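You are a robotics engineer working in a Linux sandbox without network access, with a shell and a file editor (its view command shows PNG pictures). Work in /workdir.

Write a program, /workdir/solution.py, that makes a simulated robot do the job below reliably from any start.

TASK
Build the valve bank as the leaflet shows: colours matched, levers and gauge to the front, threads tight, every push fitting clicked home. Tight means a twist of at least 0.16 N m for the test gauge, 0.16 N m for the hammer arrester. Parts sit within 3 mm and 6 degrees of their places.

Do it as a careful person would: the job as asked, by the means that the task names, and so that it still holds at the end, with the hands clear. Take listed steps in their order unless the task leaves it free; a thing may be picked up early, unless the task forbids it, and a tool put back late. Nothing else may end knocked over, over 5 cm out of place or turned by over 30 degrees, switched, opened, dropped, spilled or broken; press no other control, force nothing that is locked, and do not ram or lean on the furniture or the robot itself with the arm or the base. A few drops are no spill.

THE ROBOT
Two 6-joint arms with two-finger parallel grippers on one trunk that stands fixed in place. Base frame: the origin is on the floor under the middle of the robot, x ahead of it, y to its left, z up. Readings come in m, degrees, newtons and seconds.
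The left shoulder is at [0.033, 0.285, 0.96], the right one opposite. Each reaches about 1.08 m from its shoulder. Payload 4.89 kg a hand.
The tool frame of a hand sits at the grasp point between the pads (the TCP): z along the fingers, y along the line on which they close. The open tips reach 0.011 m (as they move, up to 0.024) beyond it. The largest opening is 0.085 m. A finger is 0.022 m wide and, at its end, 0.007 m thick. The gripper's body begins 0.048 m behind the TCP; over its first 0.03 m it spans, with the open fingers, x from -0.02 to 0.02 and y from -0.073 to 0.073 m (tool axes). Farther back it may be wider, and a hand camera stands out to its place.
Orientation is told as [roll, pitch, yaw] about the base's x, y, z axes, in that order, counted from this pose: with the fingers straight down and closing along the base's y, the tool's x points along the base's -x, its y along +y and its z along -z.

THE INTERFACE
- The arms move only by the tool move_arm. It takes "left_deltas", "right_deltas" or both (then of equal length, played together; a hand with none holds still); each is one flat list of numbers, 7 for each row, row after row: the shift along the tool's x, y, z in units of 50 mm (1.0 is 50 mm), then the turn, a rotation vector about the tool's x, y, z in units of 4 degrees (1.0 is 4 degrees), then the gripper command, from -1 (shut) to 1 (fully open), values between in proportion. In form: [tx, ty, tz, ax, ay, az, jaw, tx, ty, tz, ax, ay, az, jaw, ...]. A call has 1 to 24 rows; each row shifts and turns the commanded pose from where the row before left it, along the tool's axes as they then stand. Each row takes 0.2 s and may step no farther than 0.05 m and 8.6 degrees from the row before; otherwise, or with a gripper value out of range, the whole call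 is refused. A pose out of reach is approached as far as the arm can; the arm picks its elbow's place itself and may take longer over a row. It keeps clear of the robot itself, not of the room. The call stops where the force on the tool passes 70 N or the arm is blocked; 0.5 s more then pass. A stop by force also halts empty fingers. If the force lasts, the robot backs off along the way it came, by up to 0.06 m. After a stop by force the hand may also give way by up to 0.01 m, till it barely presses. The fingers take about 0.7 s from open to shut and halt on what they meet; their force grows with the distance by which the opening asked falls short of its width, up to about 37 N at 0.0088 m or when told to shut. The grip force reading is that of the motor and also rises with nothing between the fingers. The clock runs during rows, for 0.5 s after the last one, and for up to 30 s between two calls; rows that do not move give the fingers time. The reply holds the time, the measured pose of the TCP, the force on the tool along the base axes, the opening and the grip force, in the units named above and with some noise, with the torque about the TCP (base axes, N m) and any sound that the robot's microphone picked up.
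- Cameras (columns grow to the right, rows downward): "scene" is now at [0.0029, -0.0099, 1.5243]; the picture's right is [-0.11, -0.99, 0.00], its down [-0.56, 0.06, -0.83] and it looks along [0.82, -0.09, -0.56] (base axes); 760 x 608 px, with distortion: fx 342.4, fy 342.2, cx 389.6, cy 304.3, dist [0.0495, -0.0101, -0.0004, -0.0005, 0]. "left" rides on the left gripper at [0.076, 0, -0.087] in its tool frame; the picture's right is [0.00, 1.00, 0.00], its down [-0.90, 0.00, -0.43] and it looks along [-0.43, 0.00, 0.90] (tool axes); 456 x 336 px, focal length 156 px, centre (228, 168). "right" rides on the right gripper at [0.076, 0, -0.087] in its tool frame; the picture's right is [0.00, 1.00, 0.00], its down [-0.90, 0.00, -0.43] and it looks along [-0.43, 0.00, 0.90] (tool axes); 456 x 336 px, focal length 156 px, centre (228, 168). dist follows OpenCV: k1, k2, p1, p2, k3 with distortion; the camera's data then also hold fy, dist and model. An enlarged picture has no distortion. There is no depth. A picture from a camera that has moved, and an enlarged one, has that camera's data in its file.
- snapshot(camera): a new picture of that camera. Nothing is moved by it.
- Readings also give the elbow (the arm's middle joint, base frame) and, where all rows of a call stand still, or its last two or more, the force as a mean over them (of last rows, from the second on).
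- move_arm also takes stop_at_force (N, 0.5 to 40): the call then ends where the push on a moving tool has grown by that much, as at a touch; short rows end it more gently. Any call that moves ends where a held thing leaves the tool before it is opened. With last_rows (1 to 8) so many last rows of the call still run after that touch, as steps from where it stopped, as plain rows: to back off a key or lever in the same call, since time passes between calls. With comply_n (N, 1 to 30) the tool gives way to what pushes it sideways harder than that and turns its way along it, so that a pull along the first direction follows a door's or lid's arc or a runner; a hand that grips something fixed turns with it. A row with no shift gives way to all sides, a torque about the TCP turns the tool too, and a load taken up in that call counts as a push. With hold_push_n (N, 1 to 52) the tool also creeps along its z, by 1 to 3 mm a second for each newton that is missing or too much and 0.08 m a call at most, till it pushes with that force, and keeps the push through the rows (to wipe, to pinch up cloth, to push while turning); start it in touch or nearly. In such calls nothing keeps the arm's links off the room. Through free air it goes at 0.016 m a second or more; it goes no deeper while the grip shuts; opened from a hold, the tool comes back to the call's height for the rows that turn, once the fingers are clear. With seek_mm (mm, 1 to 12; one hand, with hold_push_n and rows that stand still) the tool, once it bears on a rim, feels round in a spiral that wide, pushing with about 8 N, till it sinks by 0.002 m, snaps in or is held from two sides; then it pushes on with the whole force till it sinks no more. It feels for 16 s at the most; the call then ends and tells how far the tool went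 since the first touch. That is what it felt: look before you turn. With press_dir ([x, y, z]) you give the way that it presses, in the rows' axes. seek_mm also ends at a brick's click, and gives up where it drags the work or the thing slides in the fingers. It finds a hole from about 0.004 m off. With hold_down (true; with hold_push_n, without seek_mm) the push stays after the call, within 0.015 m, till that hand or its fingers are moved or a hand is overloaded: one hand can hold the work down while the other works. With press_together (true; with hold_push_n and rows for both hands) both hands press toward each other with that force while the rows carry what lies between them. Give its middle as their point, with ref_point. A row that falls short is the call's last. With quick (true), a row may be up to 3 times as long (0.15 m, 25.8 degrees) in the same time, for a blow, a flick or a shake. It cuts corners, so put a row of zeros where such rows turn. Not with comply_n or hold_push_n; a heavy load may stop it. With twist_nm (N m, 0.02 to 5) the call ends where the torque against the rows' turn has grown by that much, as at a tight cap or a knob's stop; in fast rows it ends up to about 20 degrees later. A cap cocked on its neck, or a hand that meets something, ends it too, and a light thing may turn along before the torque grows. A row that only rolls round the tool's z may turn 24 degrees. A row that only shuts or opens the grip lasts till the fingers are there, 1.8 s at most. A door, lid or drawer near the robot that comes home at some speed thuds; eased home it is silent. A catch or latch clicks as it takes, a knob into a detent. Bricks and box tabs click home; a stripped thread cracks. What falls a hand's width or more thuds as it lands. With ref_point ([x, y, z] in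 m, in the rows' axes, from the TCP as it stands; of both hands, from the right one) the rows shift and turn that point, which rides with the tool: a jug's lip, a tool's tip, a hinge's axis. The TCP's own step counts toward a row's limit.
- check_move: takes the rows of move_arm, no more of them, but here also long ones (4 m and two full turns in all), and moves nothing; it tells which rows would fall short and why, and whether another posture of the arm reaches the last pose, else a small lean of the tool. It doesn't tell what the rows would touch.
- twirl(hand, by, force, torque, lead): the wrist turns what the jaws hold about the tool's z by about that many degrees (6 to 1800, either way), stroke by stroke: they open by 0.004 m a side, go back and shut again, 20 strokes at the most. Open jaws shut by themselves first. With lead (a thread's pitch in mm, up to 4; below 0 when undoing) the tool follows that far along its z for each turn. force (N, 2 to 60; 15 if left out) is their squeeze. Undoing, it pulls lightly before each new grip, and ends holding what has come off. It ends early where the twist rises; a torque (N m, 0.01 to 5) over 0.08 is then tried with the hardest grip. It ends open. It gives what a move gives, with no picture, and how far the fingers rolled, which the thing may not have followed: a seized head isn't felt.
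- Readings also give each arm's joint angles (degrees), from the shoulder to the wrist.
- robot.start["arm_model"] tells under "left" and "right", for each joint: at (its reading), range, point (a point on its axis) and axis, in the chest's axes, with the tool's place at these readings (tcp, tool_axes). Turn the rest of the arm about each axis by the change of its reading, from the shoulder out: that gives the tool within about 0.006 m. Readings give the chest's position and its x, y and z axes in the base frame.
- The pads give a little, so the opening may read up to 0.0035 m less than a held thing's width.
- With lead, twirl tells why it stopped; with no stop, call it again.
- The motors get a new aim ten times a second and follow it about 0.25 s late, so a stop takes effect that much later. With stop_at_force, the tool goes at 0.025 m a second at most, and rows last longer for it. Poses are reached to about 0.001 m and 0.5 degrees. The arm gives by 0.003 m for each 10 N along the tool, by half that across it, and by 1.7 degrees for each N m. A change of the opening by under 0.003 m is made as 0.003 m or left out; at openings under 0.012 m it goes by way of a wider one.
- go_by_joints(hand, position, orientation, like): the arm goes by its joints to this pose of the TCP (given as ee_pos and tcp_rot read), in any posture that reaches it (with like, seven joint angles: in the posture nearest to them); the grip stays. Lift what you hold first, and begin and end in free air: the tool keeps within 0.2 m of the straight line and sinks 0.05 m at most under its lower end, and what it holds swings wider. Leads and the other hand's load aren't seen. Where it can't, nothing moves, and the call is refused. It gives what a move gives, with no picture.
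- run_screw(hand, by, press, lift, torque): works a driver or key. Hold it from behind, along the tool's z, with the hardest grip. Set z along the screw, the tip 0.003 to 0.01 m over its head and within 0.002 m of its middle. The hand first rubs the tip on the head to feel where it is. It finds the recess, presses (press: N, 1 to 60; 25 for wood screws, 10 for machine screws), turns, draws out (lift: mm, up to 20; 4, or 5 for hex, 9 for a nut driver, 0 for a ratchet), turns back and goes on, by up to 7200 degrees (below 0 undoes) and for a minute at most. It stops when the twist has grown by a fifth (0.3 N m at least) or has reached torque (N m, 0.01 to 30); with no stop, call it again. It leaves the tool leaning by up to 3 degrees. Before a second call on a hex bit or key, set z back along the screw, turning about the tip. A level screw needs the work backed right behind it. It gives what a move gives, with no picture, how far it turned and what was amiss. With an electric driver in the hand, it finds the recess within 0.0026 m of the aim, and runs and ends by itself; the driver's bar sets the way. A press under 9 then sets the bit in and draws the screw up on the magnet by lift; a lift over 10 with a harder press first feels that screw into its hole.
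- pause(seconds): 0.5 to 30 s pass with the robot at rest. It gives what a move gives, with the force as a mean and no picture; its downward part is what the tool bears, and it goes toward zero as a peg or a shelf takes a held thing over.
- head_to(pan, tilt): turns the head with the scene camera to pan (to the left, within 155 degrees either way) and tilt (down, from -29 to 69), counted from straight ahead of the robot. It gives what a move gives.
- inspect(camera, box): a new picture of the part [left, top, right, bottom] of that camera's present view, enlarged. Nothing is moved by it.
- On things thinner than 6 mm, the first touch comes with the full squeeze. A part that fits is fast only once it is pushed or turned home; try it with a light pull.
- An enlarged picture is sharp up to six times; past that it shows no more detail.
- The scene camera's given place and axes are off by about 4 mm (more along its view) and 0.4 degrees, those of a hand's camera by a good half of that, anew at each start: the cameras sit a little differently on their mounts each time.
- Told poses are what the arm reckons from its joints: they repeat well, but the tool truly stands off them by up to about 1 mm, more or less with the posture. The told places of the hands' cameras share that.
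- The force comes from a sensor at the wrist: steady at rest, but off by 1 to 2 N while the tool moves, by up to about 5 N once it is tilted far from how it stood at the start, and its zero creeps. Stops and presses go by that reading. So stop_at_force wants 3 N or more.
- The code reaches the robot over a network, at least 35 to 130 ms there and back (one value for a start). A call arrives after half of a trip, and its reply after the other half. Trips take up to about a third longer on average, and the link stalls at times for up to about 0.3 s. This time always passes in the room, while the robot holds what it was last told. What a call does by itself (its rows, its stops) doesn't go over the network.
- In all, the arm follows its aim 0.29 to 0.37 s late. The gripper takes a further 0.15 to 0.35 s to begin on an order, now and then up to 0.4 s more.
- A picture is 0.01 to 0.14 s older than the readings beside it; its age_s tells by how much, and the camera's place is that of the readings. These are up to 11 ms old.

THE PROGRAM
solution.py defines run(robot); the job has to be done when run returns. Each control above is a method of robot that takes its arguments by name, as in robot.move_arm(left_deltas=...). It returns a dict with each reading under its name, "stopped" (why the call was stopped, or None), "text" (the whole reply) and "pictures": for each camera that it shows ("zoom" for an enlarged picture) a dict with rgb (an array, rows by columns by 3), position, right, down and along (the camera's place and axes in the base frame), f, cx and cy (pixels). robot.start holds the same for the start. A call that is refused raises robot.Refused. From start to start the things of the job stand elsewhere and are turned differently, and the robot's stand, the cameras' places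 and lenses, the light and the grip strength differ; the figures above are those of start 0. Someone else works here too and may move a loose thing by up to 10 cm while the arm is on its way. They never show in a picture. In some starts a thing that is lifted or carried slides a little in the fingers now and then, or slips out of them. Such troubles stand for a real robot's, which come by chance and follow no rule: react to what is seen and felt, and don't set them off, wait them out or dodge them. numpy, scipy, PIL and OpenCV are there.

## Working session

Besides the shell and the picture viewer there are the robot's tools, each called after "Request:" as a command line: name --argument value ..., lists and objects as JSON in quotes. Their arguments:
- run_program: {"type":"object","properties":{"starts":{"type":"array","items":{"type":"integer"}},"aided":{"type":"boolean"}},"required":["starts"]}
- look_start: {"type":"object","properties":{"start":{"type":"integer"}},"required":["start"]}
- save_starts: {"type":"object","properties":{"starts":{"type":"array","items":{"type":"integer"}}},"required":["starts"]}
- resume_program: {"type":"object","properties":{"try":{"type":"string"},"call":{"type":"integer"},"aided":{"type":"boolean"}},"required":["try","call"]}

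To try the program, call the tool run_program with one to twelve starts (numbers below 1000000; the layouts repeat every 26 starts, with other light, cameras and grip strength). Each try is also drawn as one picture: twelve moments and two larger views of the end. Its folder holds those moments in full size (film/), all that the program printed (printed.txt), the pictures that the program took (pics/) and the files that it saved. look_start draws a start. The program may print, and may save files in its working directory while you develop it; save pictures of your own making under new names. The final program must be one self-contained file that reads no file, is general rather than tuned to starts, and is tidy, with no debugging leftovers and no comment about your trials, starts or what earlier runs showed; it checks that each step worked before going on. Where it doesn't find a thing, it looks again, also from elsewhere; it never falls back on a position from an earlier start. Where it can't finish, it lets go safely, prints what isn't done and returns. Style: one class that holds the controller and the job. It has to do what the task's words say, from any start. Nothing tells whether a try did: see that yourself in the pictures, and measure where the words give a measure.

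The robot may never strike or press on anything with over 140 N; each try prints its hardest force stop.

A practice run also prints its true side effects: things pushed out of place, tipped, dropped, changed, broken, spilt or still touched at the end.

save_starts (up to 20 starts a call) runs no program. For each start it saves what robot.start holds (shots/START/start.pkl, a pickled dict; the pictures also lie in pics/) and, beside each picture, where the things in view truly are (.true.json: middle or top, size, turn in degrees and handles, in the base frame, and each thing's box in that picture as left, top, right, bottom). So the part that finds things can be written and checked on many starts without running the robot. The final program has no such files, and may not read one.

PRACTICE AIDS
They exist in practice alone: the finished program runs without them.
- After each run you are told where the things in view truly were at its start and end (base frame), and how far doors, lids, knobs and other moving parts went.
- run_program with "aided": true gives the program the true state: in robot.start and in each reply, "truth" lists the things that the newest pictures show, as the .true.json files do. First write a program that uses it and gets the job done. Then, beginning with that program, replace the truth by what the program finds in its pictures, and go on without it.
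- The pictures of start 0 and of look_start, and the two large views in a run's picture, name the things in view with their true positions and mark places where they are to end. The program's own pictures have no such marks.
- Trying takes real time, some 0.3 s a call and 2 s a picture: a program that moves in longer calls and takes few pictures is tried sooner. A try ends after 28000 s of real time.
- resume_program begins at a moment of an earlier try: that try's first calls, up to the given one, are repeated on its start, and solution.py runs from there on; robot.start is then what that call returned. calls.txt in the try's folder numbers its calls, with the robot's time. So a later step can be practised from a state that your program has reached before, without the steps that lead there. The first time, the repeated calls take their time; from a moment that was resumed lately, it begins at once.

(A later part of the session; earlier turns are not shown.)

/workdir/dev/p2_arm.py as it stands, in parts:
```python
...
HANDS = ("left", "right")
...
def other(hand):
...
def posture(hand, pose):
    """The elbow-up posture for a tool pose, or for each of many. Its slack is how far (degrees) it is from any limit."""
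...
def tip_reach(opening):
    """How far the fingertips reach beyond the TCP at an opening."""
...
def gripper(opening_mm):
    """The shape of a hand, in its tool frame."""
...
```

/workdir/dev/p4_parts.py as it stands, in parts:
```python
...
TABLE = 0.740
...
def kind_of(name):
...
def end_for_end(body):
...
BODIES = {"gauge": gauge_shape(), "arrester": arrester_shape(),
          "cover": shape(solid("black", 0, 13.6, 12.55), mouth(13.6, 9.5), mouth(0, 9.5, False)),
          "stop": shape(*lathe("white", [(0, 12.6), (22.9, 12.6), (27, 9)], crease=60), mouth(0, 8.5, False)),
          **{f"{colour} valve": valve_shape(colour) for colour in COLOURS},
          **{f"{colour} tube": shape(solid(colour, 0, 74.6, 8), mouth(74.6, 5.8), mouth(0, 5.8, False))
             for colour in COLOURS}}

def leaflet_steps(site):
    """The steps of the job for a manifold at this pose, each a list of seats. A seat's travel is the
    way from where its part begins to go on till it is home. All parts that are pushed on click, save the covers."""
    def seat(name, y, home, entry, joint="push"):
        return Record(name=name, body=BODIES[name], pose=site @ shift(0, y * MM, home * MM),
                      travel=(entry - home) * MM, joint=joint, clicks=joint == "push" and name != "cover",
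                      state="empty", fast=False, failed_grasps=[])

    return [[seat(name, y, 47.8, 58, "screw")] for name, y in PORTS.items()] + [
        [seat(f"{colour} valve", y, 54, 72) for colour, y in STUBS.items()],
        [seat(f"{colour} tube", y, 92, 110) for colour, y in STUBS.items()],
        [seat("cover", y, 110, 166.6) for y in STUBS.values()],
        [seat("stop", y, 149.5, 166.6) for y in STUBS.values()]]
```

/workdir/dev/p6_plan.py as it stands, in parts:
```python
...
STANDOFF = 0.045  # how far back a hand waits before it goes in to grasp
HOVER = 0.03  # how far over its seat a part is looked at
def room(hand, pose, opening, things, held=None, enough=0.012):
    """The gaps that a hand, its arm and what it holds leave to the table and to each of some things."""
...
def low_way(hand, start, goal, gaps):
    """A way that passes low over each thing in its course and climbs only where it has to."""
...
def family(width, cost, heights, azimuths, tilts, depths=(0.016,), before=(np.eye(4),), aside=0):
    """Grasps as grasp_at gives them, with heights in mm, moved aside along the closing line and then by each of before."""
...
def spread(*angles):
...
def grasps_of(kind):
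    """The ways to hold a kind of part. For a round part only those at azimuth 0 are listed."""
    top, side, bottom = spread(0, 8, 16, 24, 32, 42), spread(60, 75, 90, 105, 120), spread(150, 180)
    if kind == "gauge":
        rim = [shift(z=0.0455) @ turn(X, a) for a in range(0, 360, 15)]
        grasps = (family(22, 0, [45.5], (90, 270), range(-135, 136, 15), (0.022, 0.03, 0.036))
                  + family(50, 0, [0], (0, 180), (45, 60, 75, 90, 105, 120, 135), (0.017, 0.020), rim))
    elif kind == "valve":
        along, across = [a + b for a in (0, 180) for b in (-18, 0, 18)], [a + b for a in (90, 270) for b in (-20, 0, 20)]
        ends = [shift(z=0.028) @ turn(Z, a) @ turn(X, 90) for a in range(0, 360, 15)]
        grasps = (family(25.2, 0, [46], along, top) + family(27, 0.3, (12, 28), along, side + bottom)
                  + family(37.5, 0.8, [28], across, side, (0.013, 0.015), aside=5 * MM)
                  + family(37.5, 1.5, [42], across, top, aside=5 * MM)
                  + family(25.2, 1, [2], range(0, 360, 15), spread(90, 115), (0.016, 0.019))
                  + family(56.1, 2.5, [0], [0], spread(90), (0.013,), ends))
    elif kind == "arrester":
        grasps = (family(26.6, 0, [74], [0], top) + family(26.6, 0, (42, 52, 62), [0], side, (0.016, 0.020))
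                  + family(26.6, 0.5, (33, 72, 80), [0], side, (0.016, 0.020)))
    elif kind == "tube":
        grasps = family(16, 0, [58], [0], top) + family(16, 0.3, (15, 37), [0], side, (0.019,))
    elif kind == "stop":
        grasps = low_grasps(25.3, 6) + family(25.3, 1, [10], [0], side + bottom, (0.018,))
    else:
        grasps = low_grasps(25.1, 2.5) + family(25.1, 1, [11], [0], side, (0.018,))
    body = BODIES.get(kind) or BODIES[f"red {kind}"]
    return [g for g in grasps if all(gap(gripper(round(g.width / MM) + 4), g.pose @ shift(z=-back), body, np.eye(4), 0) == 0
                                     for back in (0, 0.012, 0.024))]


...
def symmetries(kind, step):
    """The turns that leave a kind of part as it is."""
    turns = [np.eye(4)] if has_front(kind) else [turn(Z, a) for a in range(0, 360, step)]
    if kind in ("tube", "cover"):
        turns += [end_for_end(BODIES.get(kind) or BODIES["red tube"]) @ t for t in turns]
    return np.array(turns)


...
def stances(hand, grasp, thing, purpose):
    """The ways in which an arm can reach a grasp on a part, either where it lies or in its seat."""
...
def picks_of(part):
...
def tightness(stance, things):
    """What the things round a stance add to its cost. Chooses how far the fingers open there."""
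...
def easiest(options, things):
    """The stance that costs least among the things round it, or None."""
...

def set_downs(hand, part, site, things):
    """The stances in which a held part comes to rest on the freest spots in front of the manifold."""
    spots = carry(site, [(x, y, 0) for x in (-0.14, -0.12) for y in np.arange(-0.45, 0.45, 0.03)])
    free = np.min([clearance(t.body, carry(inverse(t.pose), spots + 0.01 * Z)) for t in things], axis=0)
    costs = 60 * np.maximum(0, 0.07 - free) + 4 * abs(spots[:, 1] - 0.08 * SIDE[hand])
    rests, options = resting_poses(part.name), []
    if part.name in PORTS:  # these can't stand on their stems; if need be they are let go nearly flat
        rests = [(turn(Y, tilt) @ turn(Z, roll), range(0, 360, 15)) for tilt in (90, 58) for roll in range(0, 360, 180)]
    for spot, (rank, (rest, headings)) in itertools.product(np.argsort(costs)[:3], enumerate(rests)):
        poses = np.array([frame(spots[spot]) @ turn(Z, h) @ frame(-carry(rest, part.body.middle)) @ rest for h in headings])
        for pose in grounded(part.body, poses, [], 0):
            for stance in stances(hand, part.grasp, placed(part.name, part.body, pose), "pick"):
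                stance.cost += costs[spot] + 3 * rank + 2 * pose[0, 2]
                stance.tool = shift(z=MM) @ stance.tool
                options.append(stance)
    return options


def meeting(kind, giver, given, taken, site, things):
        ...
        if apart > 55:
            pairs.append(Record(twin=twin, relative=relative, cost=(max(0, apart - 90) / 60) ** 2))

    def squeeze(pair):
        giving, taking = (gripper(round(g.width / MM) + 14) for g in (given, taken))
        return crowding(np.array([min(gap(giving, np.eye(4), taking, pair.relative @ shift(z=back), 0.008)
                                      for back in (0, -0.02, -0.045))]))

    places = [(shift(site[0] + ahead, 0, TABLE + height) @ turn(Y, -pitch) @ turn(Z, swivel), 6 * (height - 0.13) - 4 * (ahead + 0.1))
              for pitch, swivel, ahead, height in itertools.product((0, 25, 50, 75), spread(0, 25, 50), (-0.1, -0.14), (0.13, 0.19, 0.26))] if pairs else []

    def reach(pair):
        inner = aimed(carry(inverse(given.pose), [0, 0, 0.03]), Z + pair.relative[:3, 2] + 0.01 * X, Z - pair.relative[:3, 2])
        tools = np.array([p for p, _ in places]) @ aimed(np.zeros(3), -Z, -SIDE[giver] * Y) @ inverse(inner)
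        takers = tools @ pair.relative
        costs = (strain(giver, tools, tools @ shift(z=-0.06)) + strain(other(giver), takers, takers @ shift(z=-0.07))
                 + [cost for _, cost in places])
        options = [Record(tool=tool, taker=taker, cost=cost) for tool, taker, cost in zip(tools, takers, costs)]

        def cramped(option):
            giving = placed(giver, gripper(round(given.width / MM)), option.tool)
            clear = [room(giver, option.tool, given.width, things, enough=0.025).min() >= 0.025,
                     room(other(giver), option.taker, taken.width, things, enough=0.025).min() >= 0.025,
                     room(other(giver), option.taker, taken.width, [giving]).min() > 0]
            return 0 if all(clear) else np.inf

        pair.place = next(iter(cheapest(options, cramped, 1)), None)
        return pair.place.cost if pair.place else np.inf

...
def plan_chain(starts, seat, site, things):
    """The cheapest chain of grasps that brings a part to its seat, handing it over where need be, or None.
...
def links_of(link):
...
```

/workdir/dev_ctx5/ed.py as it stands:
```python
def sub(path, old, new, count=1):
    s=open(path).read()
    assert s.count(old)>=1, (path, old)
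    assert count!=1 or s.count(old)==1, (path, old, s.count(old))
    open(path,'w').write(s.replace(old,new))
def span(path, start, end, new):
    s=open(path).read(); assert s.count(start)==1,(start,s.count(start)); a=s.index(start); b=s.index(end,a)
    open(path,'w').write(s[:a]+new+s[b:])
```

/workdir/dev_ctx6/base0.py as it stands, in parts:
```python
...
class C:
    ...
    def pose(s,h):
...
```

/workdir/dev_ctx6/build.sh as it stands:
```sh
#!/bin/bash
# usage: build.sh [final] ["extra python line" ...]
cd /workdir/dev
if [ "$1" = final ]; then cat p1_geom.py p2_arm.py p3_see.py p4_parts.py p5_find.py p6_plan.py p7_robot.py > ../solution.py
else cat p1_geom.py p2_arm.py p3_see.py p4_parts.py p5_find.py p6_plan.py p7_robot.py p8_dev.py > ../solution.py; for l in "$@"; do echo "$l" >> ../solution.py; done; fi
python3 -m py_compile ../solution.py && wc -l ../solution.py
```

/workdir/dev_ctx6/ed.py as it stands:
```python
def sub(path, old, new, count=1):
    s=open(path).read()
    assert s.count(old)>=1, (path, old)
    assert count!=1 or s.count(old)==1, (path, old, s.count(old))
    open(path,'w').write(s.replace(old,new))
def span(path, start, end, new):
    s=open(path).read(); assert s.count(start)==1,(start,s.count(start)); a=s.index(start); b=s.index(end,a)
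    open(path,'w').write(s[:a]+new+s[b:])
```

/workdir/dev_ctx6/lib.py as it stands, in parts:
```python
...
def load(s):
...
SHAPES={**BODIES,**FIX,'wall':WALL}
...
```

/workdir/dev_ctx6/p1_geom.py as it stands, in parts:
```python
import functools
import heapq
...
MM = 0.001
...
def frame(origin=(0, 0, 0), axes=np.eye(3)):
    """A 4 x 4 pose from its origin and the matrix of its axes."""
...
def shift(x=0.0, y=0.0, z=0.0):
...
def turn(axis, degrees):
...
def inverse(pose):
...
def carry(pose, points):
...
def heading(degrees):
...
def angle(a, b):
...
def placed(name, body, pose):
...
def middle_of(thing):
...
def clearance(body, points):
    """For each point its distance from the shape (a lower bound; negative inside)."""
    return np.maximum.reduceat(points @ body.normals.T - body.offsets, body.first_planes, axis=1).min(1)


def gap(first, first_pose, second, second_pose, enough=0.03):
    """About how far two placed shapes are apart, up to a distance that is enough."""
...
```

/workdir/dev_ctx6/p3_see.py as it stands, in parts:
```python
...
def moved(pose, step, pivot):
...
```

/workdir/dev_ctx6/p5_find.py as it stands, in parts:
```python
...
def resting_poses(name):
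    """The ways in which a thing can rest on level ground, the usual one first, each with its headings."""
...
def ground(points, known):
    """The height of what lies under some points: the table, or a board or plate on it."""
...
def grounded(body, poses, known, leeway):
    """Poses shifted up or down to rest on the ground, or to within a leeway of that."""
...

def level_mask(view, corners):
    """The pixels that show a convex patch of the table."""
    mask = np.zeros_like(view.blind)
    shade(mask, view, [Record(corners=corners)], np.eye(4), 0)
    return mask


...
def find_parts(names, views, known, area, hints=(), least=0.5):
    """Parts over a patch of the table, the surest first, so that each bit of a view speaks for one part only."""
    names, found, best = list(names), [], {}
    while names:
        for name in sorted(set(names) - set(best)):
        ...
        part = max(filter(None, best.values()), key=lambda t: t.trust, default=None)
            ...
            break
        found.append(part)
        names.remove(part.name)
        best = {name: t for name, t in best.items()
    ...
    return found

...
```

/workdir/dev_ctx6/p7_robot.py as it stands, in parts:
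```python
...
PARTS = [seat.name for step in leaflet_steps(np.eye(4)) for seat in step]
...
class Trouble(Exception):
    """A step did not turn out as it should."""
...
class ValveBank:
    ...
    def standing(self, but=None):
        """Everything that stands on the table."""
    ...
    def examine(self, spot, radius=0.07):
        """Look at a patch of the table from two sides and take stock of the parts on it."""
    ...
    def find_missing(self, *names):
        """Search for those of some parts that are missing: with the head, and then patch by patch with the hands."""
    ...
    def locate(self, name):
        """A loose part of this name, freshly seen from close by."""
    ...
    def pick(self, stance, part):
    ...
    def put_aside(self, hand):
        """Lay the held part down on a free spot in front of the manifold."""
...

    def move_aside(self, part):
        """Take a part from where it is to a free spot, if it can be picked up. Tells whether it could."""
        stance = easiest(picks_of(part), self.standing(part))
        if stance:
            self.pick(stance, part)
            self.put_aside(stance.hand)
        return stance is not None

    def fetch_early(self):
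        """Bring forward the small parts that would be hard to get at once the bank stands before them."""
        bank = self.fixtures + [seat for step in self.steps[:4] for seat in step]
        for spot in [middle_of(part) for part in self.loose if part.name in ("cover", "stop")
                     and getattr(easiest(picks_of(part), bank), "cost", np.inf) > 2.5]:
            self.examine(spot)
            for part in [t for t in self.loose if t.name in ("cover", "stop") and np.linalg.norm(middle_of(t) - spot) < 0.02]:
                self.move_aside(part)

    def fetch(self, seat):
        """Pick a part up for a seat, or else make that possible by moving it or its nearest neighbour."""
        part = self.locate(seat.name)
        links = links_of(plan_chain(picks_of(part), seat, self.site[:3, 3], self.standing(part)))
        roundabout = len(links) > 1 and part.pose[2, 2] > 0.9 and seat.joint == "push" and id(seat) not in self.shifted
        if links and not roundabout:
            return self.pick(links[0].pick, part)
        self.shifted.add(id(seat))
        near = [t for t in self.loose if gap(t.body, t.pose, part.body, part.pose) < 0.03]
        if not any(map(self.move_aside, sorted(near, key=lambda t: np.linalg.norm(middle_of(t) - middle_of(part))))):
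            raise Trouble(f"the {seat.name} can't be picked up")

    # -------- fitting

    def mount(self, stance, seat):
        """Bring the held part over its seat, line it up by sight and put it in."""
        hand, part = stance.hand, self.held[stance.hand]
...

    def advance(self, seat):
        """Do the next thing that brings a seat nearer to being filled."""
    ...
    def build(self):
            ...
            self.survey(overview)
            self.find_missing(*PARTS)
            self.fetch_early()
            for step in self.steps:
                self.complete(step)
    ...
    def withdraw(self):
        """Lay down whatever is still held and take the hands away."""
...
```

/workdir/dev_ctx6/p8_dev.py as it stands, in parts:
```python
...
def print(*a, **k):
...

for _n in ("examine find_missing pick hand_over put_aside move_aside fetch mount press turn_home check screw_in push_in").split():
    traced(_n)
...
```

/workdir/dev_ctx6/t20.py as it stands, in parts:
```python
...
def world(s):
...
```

```bash
cd /workdir/dev && cat > /tmp/e.py <<'E'
from ed import *
sub('p1_geom.py','''    return np.maximum.reduceat(points @ body.normals.T - body.offsets, body.first_planes, axis=1).min(1)
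''','''    planes = np.maximum.reduceat(points @ body.normals.T - body.offsets, body.first_planes, axis=1).min(1)
    return np.maximum(planes, (np.abs(points - body.middle) - body.half).max(1))
''')
E
PYTHONPATH=. python3 /tmp/e.py; python3 u8.py | head -3; cat > u10.py <<'E'
from t20 import *
D,fix,parts=world(5)
part=[p for p in parts if p.name=='gauge'][0]; things=fix+[p for p in parts if p is not part]
seat=leaflet_steps(D.pose)[0][0]; print(seat.pose[:3,3])
G=grasps_of('gauge'); print(len(G))
def d(g): return 'w%d z%s p%s'%(g.width*1000,np.round(g.pose[:3,2],2),np.round(g.pose[:3,3]*1000))
for h in HANDS:
    for g in G:
        e=stances(h,g,seat,'screw')
        if e: print('end',h,d(g),round(e[0].cost,1),tightness(e[0],things))
n=0
for s in sorted(picks_of(part),key=lambda s:s.cost):
    t=tightness(s,things)
    if t<9 and angle(s.tool[:3,2],-Z)>35: n+=1; print('pick',s.hand,d(s.grasp),round(s.cost,1),round(t,1)) if n%4==1 else 0
E
python3 u10.py | head -50
```

```text
1.97 42 -13 1.1073021067115756 [('table', np.float64(2.5))]
2.05 42 1 2.0351425547510757 [('table', np.float64(2.5)), ('leaflet', np.float64(6.3))]
2.07 48 -12 inf [('table', np.float64(2.5)), ('manifold', np.float64(-2.0))]
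[0.8196 0.2012 0.7878]
490
end left w22 z[-0.   -0.26 -0.97] p[ 0.  6. 67.] 7.7 0.0
end left w22 z[-0.   -0.26 -0.97] p[ 0.  8. 74.] 7.7 0.0
end left w22 z[-0.   -0.26 -0.97] p[ 0.  9. 80.] 7.7 0.0
end left w22 z[ 0.  0. -1.] p[ 0.  0. 68.] 0.2 0.0
end left w22 z[ 0.  0. -1.] p[ 0.  0. 76.] 0.2 0.0
end left w22 z[ 0.  0. -1.] p[ 0.  0. 81.] 0.2 0.0
end left w22 z[ 0.    0.26 -0.97] p[-0. -6. 67.] 7.8 0.0
end left w22 z[ 0.    0.26 -0.97] p[-0. -8. 74.] 7.8 0.0
end left w22 z[ 0.    0.26 -0.97] p[-0. -9. 80.] 7.8 0.0
pick right w22 z[-0.   -0.5  -0.87] p[ 0. 18. 77.] 1.6 0.0
pick right w22 z[-0.   -0.5  -0.87] p[ 0. 15. 71.] 1.6 0.0
pick right w22 z[ 0.    0.87 -0.5 ] p[ -0. -19.  56.] 2.2 0.0
pick left w50 z[ 0.71 -0.18 -0.68] p[-14.   4.  59.] 2.5 0.0
pick left w50 z[ 0.71 -0.18 -0.68] p[-14.   4.  59.] 2.7 0.0
pick right w50 z[ 0.71  0.35 -0.61] p[-12.  -6.  56.] 2.8 0.0
pick left w50 z[ 0.71 -0.35 -0.61] p[-12.   6.  56.] 3.1 0.0
pick right w22 z[-0.   -0.71 -0.71] p[ 0. 16. 61.] 3.2 0.0
pick right w50 z[ 0.71  0.5  -0.5 ] p[-14. -10.  55.] 3.5 0.0
pick right w50 z[ 0.71 -0.18 -0.68] p[-14.   4.  59.] 3.7 0.0
```

```bash
cd /workdir/dev && cat > /tmp/e.py <<'E'
from ed import *
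span('p6_plan.py','    places = [(shift(site[0]','    def reach(pair)','''    places = [(shift(site[0] + ahead, 0, TABLE + height) @ turn(Y, -pitch) @ turn(Z, swivel), 20 * (height - 0.06 - ahead - 0.1))
              for pitch, swivel, ahead, height in itertools.product((0, 25, 50, 75), spread(0, 25, 50), (-0.1, -0.12, -0.14), (0.06, 0.085, 0.12, 0.18, 0.26))] if pairs else []
    held = Record(body=body_of(kind), grasp=given)

''')
sub('p6_plan.py','''            clear = [room(giver, option.tool, given.width, things, enough=0.025).min() >= 0.025,
                     room(other(giver), option.taker, taken.width, things, enough=0.025).min() >= 0.025,
                     room(other(giver), option.taker, taken.width, [giving]).min() > 0]
            return 0 if all(clear) else np.inf
''','''            clear = (room(giver, option.tool, given.width + 0.014, things, held, 0.02).min() >= 0.02
                     and room(other(giver), option.taker, taken.width + 0.014, things, None, 0.02).min() >= 0.02
                     and room(other(giver), option.taker, taken.width, [giving]).min() > 0)
            return 0 if clear else np.inf
''')
sub('p6_plan.py','''    body = BODIES.get(kind) or BODIES[f"red {kind}"]
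    return [g for g in grasps if all(gap(gripper(round(g.width / MM) + 4), g.pose @ shift(z=-back), body, np.eye(4), 0) == 0''','''    if kind in ("valve", "tube", "stop", "cover"):
        length = 2 * body_of(kind).half[2]
        ends = [shift(z=length / 2) @ turn(Z, a) @ turn(X, 90) for a in (range(0, 360, 15) if kind == "valve" else [0])]
        grasps += family(length / MM, 2.5, [0], [0], spread(90), (0.013,) if kind == "tube" else (0.013, 0.019), ends)
    return [g for g in grasps if all(gap(gripper(round(g.width / MM) + 4), g.pose @ shift(z=-back), body_of(kind), np.eye(4), 0) == 0''')
sub('p6_plan.py','''        ends = [shift(z=0.028) @ turn(Z, a) @ turn(X, 90) for a in range(0, 360, 15)]
''','')
sub('p6_plan.py',''', (0.016, 0.019))
                  + family(56.1, 2.5, [0], [0], spread(90), (0.013,), ends))''',''', (0.016, 0.019)))''')
sub('p6_plan.py','end_for_end(BODIES.get(kind) or BODIES["red tube"])','end_for_end(body_of(kind))')
sub('p6_plan.py','family(16, 0.3, (15, 37), [0], side, (0.019,))','family(16, 0.3, (15, 26, 37), [0], side, (0.019, 0.021))')
sub('p4_parts.py','''

def leaflet_steps''','''

def body_of(kind):
    return BODIES.get(kind) or BODIES[f"red {kind}"]


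def leaflet_steps''')
E
PYTHONPATH=. python3 /tmp/e.py; python3 - <<'E'
from lib import *
for k in ('valve','tube','stop','cover'):
    for g in grasps_of(k):
        if g.cost>=2.5 and (k!='valve' or abs(g.pose[0,2])>0.99): print(k,g.width,g.pose[:3,3],g.pose[:3,2],g.pose[:3,1],tip_reach(g.width))
E
python3 t22.py 0 1 2 3 4 6 15 18
```

```text
valve 0.056240000000000005 [ 0.013  -0.      0.0281] [-1.  0. -0.] [0. 0. 1.] 0.019948971661402456
valve 0.056240000000000005 [ 0.019  -0.      0.0281] [-1.  0. -0.] [0. 0. 1.] 0.019948971661402456
valve 0.056240000000000005 [-0.013  -0.      0.0281] [ 1.  0. -0.] [0. 0. 1.] 0.019948971661402456
valve 0.056240000000000005 [-0.019  -0.      0.0281] [ 1.  0. -0.] [0. 0. 1.] 0.019948971661402456
valve 0.056240000000000005 [-0.013   0.      0.0281] [ 1. -0. -0.] [-0. -0.  1.] 0.019948971661402456
valve 0.056240000000000005 [-0.019   0.      0.0281] [ 1. -0. -0.] [-0. -0.  1.] 0.019948971661402456
valve 0.056240000000000005 [0.013  0.     0.0281] [-1. -0. -0.] [-0. -0.  1.] 0.019948971661402456
valve 0.056240000000000005 [0.019  0.     0.0281] [-1. -0. -0.] [-0. -0.  1.] 0.019948971661402456
tube 0.07464 [ 0.013  -0.      0.0373] [-1.  0. -0.] [0. 0. 1.] 0.015025260020118579
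tube 0.07464 [-0.013  -0.      0.0373] [ 1.  0. -0.] [0. 0. 1.] 0.015025260020118579
stop 0.02702 [ 0.013  -0.      0.0135] [-1.  0. -0.] [0. 0. 1.] 0.023967129996165334
stop 0.02702 [ 0.019  -0.      0.0135] [-1.  0. -0.] [0. 0. 1.] 0.023967129996165334
stop 0.02702 [-0.013  -0.      0.0135] [ 1.  0. -0.] [0. 0. 1.] 0.023967129996165334
stop 0.02702 [-0.019  -0.      0.0135] [ 1.  0. -0.] [0. 0. 1.] 0.023967129996165334
cover 0.01364 [ 0.013  -0.      0.0068] [-1.  0. -0.] [0. 0. 1.] 0.024489091139102206
cover 0.01364 [ 0.019  -0.      0.0068] [-1.  0. -0.] [0. 0. 1.] 0.024489091139102206
cover 0.01364 [-0.013  -0.      0.0068] [ 1.  0. -0.] [0. 0. 1.] 0.024489091139102206
cover 0.01364 [-0.019  -0.      0.0068] [ 1.  0. -0.] [0. 0. 1.] 0.024489091139102206
1 26s way 0.5s g-99,64 a-84,64 a-94,70 v-94,60 v-94,59 | 
2 19s way 0.6s g-98,63 a-94,71 | 
0 48s way 0.4s g-98,63 a-110,79 a-93,68 v-135,57 | 
4 22s way 0.5s g-98,63 a-84,64 a-94,70 v-94,59 | 
3 34s way 0.6s g-98,63 a-111,60 a-94,70 v-95,57 v-136,58 | 
6 23s way 0.5s g-98,63 a-113,57 a-95,71 v-104,57 v-95,59 v-94,60 | 
15 24s way 0.5s g-101,63 a-113,56 a-94,70 v-115,59 v-94,60 v-94,59 | cover leg0 high
18 21s way 0.6s g-98,63 a-113,56 a-94,70 c-110,63 | 
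```

```bash
cd /workdir/dev && cat > /tmp/e.py <<'E'
from ed import *
sub('p6_plan.py','''spread(90), (0.013,) if kind == "tube" else (0.013, 0.019), ends)''','''spread(90), [tip_reach(length) - 0.006], ends)''')
sub('p5_find.py','''def level_mask(''','''def unsunk(thing, known):
    """A thing's pose, raised out of the table or board that it seems to reach into a little."""
    points = carry(thing.pose, thing.body.beads)
    under = np.min([ground(points + 4 * MM * heading(a), known) for a in range(0, 360, 90)], axis=0)
    return shift(z=np.clip((under - points[:, 2]).max(), 0, 8 * MM)) @ thing.pose


def level_mask(''')
E
PYTHONPATH=. python3 /tmp/e.py; cat > u11.py <<'E'
from t20 import *
D,fix,parts=world(15)
part=[p for p in parts if p.name=='cover' and p.pose[0,3]>1][0]
things=fix+[p for p in parts if p is not part]
s=easiest(picks_of(part),things); held=Record(name='cover',body=part.body,grasp=s.grasp)
d=easiest(set_downs(s.hand,held,D.pose,things),things); print(d.tool)
gaps=functools.partial(room,s.hand,opening=s.grasp.width,things=things,held=held,enough=0.02)
a,b=shift(z=STANDOFF)@s.tool,shift(z=HOVER)@d.tool
for p in low_way(s.hand,a,b,gaps): print(p[:3,3],round(angle(p[:3,2],-Z)),round(posture(s.hand,p).slack,1),round(gaps(p).min()*1000,1))
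# how much unsunk moves the parts seen in all runs
import glob
for f in sorted(glob.glob('/workdir/runs/027_*/dbg/*_find.pkl')):
    d=pickle.load(open(f,'rb'))
    if len(d['views'])<2: continue
    known=[placed(n,SHAPES[n],p) for n,p in d['known']]
    for n,p in d['things']:
        t=placed(n,SHAPES[n],p); up=unsunk(t,known)[2,3]-p[2,3]
        if up>1.3*MM: print(f[14:],n,middle_of(t),round(angle(p[:3,2],Z)),round(up*1000,1))
E
python3 u11.py | grep -v "116.*red tube" | head -90
```

```text
[[-0.6436  0.5     0.5795  0.6705]
 [ 0.3716  0.866  -0.3346 -0.0753]
 [-0.6691  0.     -0.7431  0.7688]
 [ 0.      0.      0.      1.    ]]
[ 1.051  -0.0896  0.8354] 42 17.6 16.5
[ 1.051  -0.0896  0.8581] 42 17.6 14.9
[ 1.032  -0.0888  0.8581] 41 27.1 20.0
[ 1.013  -0.0881  0.8581] 41 34.5 20.0
[ 1.0034 -0.0878  0.8432] 41 37.7 20.0
[ 0.9939 -0.0874  0.8283] 40 40.6 20.0
[ 0.9749 -0.0867  0.8289] 40 46.0 20.0
[ 0.9559 -0.086   0.8291] 39 44.7 20.0
[ 0.9369 -0.0853  0.8291] 39 42.9 20.0
[ 0.9178 -0.0846  0.8291] 39 41.4 20.0
[ 0.8988 -0.0838  0.8193] 39 39.3 20.0
[ 0.8893 -0.0835  0.8293] 39 39.5 20.0
[ 0.8798 -0.0831  0.8393] 39 39.8 20.0
[ 0.8607 -0.0824  0.8492] 39 39.8 20.0
[ 0.8512 -0.0821  0.8592] 39 40.4 20.0
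[ 0.8417 -0.0817  0.8692] 39 41.0 20.0
[ 0.8227 -0.081   0.8692] 39 40.6 20.0
[ 0.8037 -0.0803  0.8692] 39 40.2 20.0
[ 0.7846 -0.0796  0.8691] 39 40.1 20.0
[ 0.7656 -0.0789  0.869 ] 39 40.2 20.0
[ 0.7561 -0.0785  0.8539] 40 38.7 20.0
[ 0.7466 -0.0781  0.8389] 40 37.3 20.0
[ 0.7371 -0.0778  0.8238] 40 35.9 20.0
[ 0.7276 -0.0774  0.8087] 40 34.6 20.0
[ 0.7085 -0.0767  0.8085] 41 35.1 20.0
[ 0.6895 -0.076   0.8083] 41 35.9 20.0
[ 0.6705 -0.0753  0.808 ] 42 34.6 20.0
[ 0.6705 -0.0753  0.808 ] 42 34.6 20.0
[ 0.6705 -0.0753  0.7988] 42 34.6 20.0
[ 0.6705 -0.0753  0.7988] 42 34.6 20.0
027_start106/dbg/0507_find.pkl cover [ 0.7154 -0.3116  0.7433] 1 3.6
027_start109/dbg/0045_find.pkl yellow tube [0.8768 0.4418 0.7846] 16 7.5
027_start109/dbg/0090_find.pkl arrester [ 0.849  -0.244   0.7527] 91 1.6
027_start109/dbg/0101_find.pkl arrester [ 0.8488 -0.2439  0.7526] 91 1.7
027_start109/dbg/0105_find.pkl arrester [ 0.8489 -0.2439  0.7524] 91 1.7
027_start109/dbg/0170_find.pkl green tube [0.7359 0.4851 0.7899] 0 1.4
027_start109/dbg/0197_find.pkl arrester [ 0.8489 -0.2439  0.7527] 91 1.6
027_start109/dbg/0201_find.pkl arrester [ 0.8487 -0.2438  0.7523] 91 1.6
027_start109/dbg/0274_find.pkl red tube [0.803  0.4701 0.7899] 0 1.4
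027_start109/dbg/0278_find.pkl green tube [0.7372 0.4807 0.7889] 3 2.8
027_start109/dbg/0278_find.pkl red tube [0.8041 0.4697 0.7899] 2 1.6
027_start109/dbg/0293_find.pkl arrester [ 0.8488 -0.2441  0.7526] 92 1.7
027_start109/dbg/0297_find.pkl arrester [ 0.8486 -0.2437  0.7525] 91 1.6
027_start109/dbg/0362_find.pkl green tube [0.736  0.4851 0.7894] 0 1.9
027_start109/dbg/0370_find.pkl red tube [0.8032 0.4703 0.7899] 0 1.5
027_start109/dbg/0370_find.pkl yellow tube [0.8731 0.4512 0.7879] 10 4.2
027_start109/dbg/0374_find.pkl red tube [0.8037 0.4699 0.7899] 0 1.4
027_start111/dbg/0110_find.pkl arrester [ 0.7239 -0.3305  0.7522] 91 1.8
027_start111/dbg/0565_find.pkl cover [ 0.9297 -0.0924  0.7452] 0 1.6
027_start115/dbg/0121_find.pkl arrester [ 0.643  -0.3939  0.7521] 89 1.5
027_start116/dbg/0036_find.pkl arrester [ 0.9031 -0.1537  0.7524] 91 1.4
027_start116/dbg/0115_find.pkl arrester [ 0.9029 -0.1536  0.7518] 90 1.7
027_start116/dbg/0727_find.pkl cover [ 0.7533 -0.0945  0.7511] 65 3.1
027_start116/dbg/0768_find.pkl cover [ 0.7537 -0.0961  0.75  ] 64 4.3
027_start116/dbg/0816_find.pkl cover [ 0.7531 -0.0916  0.7511] 63 3.1
027_start116/dbg/0984_find.pkl cover [ 0.7544 -0.0922  0.7486] 64 5.6
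027_start116/dbg/1032_find.pkl cover [ 0.7532 -0.0895  0.751 ] 64 3.1
027_start116/dbg/1080_find.pkl cover [ 0.7541 -0.0919  0.7491] 64 5.1
027_start116/dbg/1128_find.pkl cover [ 0.7529 -0.0923  0.7514] 63 2.8
027_start6/dbg/0119_find.pkl arrester [ 0.6351 -0.5056  0.7525] 92 1.8
027_start6/dbg/0194_find.pkl cover [ 0.9422 -0.0129  0.7449] 0 2.0
027_start6/dbg/0239_find.pkl blue tube [1.0271 0.3344 0.7888] 13 3.3
027_start6/dbg/0299_find.pkl cover [ 0.9421 -0.013   0.7451] 0 1.8
027_start6/dbg/0344_find.pkl blue tube [1.0289 0.3312 0.7822] 2 8.0
027_start6/dbg/0404_find.pkl cover [ 0.9423 -0.0128  0.7447] 0 2.2
027_start6/dbg/0449_find.pkl blue tube [1.0277 0.333  0.7851] 3 6.6
```

```bash
cd /workdir/dev && cat > t23.py <<'E'
# which resting poses of a dropped part can be picked up?
from t20 import *
def one(args):
    name,lying,seed=args
    rng=np.random.default_rng(seed); D,fix,parts=world(seed%26); body=BODIES[name]
    steps=leaflet_steps(D.pose); k={'valve':2,'tube':3,'cover':4,'stop':5,'arrester':1,'gauge':0}[kind_of(name)]
    built=sum(steps[:k],[])+steps[k][:2]*(k>1); things=fix+built; out=[]
    rests=resting_poses(name); rests=[r for r,_ in rests if (abs(r[2,2])<0.6)==lying]
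    while len(out)<12:
        # roll in a random direction till something is met
        h=rng.uniform(0,360); spot=carry(D.pose,[rng.uniform(-0.17,0.2),rng.uniform(-0.35,0.35),0]); rest=rests[rng.integers(len(rests))]
        def at(spot): return grounded(body,np.array([frame(spot)@turn(Z,h)@frame(-carry(rest,body.middle))@rest]),things,0)[0]
        def free(p): return min(gap(t.body,t.pose,body,p) for t in things)>-0.05*MM
        p=at(spot)
        if not free(p): continue
        for i in range(60):
            q=at(spot+2*MM*heading(h+90))
            if not free(q) or q[2,3]>p[2,3]+MM: break
            spot=spot+2*MM*heading(h+90); p=q
        else: continue
        part=placed(name,body,p); s=easiest(picks_of(part),things)
        near=min(things,key=lambda t:gap(t.body,t.pose,body,p)).name
        out.append((name,lying,near,s is not None,np.round(carry(inverse(D.pose),middle_of(part))*1000),round(h)%180))
    return out
if __name__=='__main__':
    jobs=[(n,l,s) for n,l in (('cover',False),('cover',True),('stop',False),('stop',True),('red tube',True),('red valve',True),('arrester',True),('gauge',True)) for s in (0,1,3)]
    with Pool(2) as p: R=sum(p.map(one,jobs,1),[])
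    for key in dict.fromkeys(r[:2] for r in R):
        rs=[r for r in R if r[:2]==key]; print(key,sum(r[3] for r in rs),len(rs),' '.join('%s(%d,%d,h%d)'%(r[2][:4],*r[4][:2],r[5]) for r in rs if not r[3]))
E
time python3 t23.py
```

```text
('cover', False) 27 36 rack(127,323,h6) mani(25,144,h179) mani(21,-9,h14) leaf(231,45,h130) leaf(188,-162,h79) mani(47,166,h155) mani(47,137,h107) leaf(205,-82,h66) mani(-21,-12,h126)
('cover', True) 22 36 hold(-11,-372,h49) rack(124,355,h6) mani(46,81,h63) mani(46,136,h45) rack(96,273,h30) mani(25,146,h179) mani(45,51,h149) mani(22,-13,h14) rack(62,260,h22) leaf(236,48,h130) leaf(194,-163,h79) rack(-103,252,h119) mani(45,137,h107) leaf(208,-83,h66)
('stop', False) 30 36 leaf(184,82,h113) leaf(184,90,h178) mani(47,55,h149) leaf(191,55,h140) mani(34,-157,h81) leaf(208,-83,h66)
('stop', True) 22 36 hold(-14,-369,h49) rack(129,305,h6) mani(49,79,h63) mani(50,131,h45) rack(97,272,h30) mani(48,57,h149) rack(63,258,h22) leaf(233,46,h130) leaf(194,-163,h79) mani(45,137,h107) mani(47,128,h79) leaf(207,-83,h66) rack(-75,349,h126) mani(-28,60,h65)
('red tube', True) 28 36 leaf(247,-138,h109) leaf(208,25,h130) leaf(196,-164,h79) leaf(239,155,h118) mani(-68,159,h98) mani(51,139,h107) mani(49,128,h79) leaf(199,-79,h66)
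('red valve', True) 28 36 leaf(181,80,h113) mani(63,119,h45) leaf(174,88,h67) mani(62,48,h49) leaf(209,-76,h46) leaf(204,-153,h86) mani(55,126,h79) leaf(197,192,h38)
('arrester', True) 32 36 leaf(246,-139,h109) leaf(202,20,h130) leaf(194,-163,h79) leaf(234,152,h118)
('gauge', True) 36 36 
real	0m55.744s
user	1m49.200s
sys	0m0.182s
```

```bash
cd /workdir/dev && cat > t24.py <<'E'
# where can a small part be picked up once the bank stands?
from t20 import *
D,fix,parts=world(0); steps=leaflet_steps(D.pose); things=fix[:1]+fix[-1:]+sum(steps[:5],[])
def row(args):
    name,rest,x=args; out=''
    for y in np.arange(0.4,-0.41,-0.025):
        body=BODIES[name]; p=grounded(body,np.array([frame(carry(D.pose,[x,y,0]))@frame(-carry(rest,body.middle))@rest]),things,0)[0]
        if min(gap(t.body,t.pose,body,p) for t in things)<-0.05*MM: out+=' '; continue
        s=easiest(picks_of(placed(name,body,p)),things); out+='#' if s is None else str(min(9,int(s.cost)))
    return out
if __name__=='__main__':
    print(D.pose[:3,3]); xs=[0.3,0.26,0.22,0.19,0.16,0.13,0.1,0.08,0.065,0.05,0.025,-0.027,-0.04,-0.06]
    with Pool(2) as p:
        cols=[p.map(row,[(n,r,x) for x in xs]) for n,r in (('cover',np.eye(4)),('stop',turn(Z,30)@turn(Y,90)))]
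    for x,*c in zip(xs,*cols): print('%5.0f'%(x*1000),'|'.join(c))
E
time python3 t24.py
```

```text
[ 0.8202 -0.0101  0.74  ]
  300 333334###################43333333|#################################
  260 22222222234##########532222222222|3########################33322222
  220 11111111112235#####33221111111111|22222223###############2222222222
  190 111111111111123###521111111111111|0011111222223#########21110000000
  160 1111111111111123#6211111111111111|000000001112222####11000000000000
  130 111111111111111221111111111111111|000000000000111#22211100000000000
  100 111111111111111111111111111111111|000000000000000112#21000000000000
   80 111111111111112111111111111111111|000000000000013##4111000000000000
   65 111111111111212432212111111111111|000000001#11#0####111110000000000
   50 11111111233354##45534133111111111|00000001                 20000000
   25 111111111## ######### ##211111111|00000001                 20000000
  -27 1111111111# #2222222# #2111111111|00000001### ##### ### ##110000000
  -40 111111111111    1    111111111111|000000011032222222223121010000000
  -60 11111111                 11111111|00000000                 00000000
real	1m53.956s
user	3m40.212s
sys	0m0.546s
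```

```bash
cd /workdir/dev && cat > /tmp/e.py <<'E'
from ed import *
sub('p5_find.py','''        found.append(part)
        names.remove''','''        part.pose = unsunk(part, known)
        found.append(part)
        names.remove''')
span('p7_robot.py','    def move_aside(self, part):','    # -------- fitting','''    def move_aside(self, part):
        """Take a part from where it is to a free spot, if it can be picked up. Tells whether it could."""
        stance = easiest(picks_of(part), self.standing(part))
        if stance:
            self.pick(stance, part)
            self.put_aside(stance.hand)
        return stance is not None

    def clear_spot(self, spot):
        """Look at a spot and move aside the part that is there. Tells whether one was moved."""
        self.examine(spot)
        return any(self.move_aside(part) for part in self.loose if np.linalg.norm(middle_of(part) - spot) < 0.02)

    def fetch_early(self):
        """Bring forward the small parts that would be hard to get at once the bank stands before them."""
        bank = self.fixtures + [seat for step in self.steps[:4] for seat in step]
        for spot in [middle_of(part) for part in self.loose if part.name in ("cover", "stop")
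                     and getattr(easiest(picks_of(part), bank), "cost", np.inf) > 2.5]:
            with contextlib.suppress(Trouble):
                self.clear_spot(spot)

    def fetch(self, seat):
        """Pick a part up for a seat, or else make that possible by moving it or what is in the way."""
        part = self.locate(seat.name)
        links = links_of(plan_chain(picks_of(part), seat, self.site[:3, 3], self.standing(part)))
        roundabout = len(links) > 1 and part.pose[2, 2] > 0.9 and seat.joint == "push" and id(seat) not in self.shifted
        if links and not roundabout:
            return self.pick(links[0].pick, part)
        self.shifted.add(id(seat))
        if not self.move_aside(part) and not any(map(self.clear_spot, hindrances(part, self.fixtures + self.built(), self.loose))):
            raise Trouble(f"the {seat.name} can't be picked up")

''')
sub('p6_plan.py','''def set_downs(''','''def hindrances(part, fixed, loose):
    """The places of the loose things that are in the way of the best grasp on a part, the worst first."""
    stance, others = easiest(picks_of(part), fixed), [thing for thing in loose if thing is not part]
    if stance is None:
        return []
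    gaps = np.min([room(stance.hand, frame(way * stance.back) @ stance.tool, stance.opening, others)[1:]
                   for way in (0, 0.02, STANDOFF)], axis=0)
    return [middle_of(others[i]) for i in np.argsort(gaps) if gaps[i] < 5 * MM]


def set_downs(''')
sub('p1_geom.py','import functools','import contextlib\nimport functools')
E
PYTHONPATH=. python3 /tmp/e.py
```

```text
(no output)
```

```bash
cd /workdir/dev && cat > /tmp/e.py <<'E'
from ed import *
span('p7_robot.py','    def fetch_early(self):','    def fetch(self, seat)','')
sub('p7_robot.py','''    def advance(self, seat):''','''    def prepare(self):
        """Find all parts, and bring forward the small ones that would be hard to get at once the bank stands before them."""
        bank = self.fixtures + [seat for step in self.steps[:-1] for seat in step]
        for _ in range(4):
            try:
                self.withdraw()
                self.find_missing(*PARTS)
                spots = [middle_of(part) for part in self.loose if part.name in ("cover", "stop")
                         and getattr(easiest(picks_of(part), bank), "cost", np.inf) > 2.5]
                if not spots:
                    return
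                for spot in spots:
                    self.clear_spot(spot)
            except Trouble as trouble:
                print(f"Trying again, as {trouble}.")

    def advance(self, seat):''')
sub('p7_robot.py','''            self.find_missing(*PARTS)
            self.fetch_early()
''','''            self.prepare()
''')
sub('p1_geom.py','import contextlib\n','')
sub('p8_dev.py','put_aside move_aside','put_aside move_aside clear_spot')
E
PYTHONPATH=. python3 /tmp/e.py; ./build.sh
```

```text
2124 ../solution.py
```

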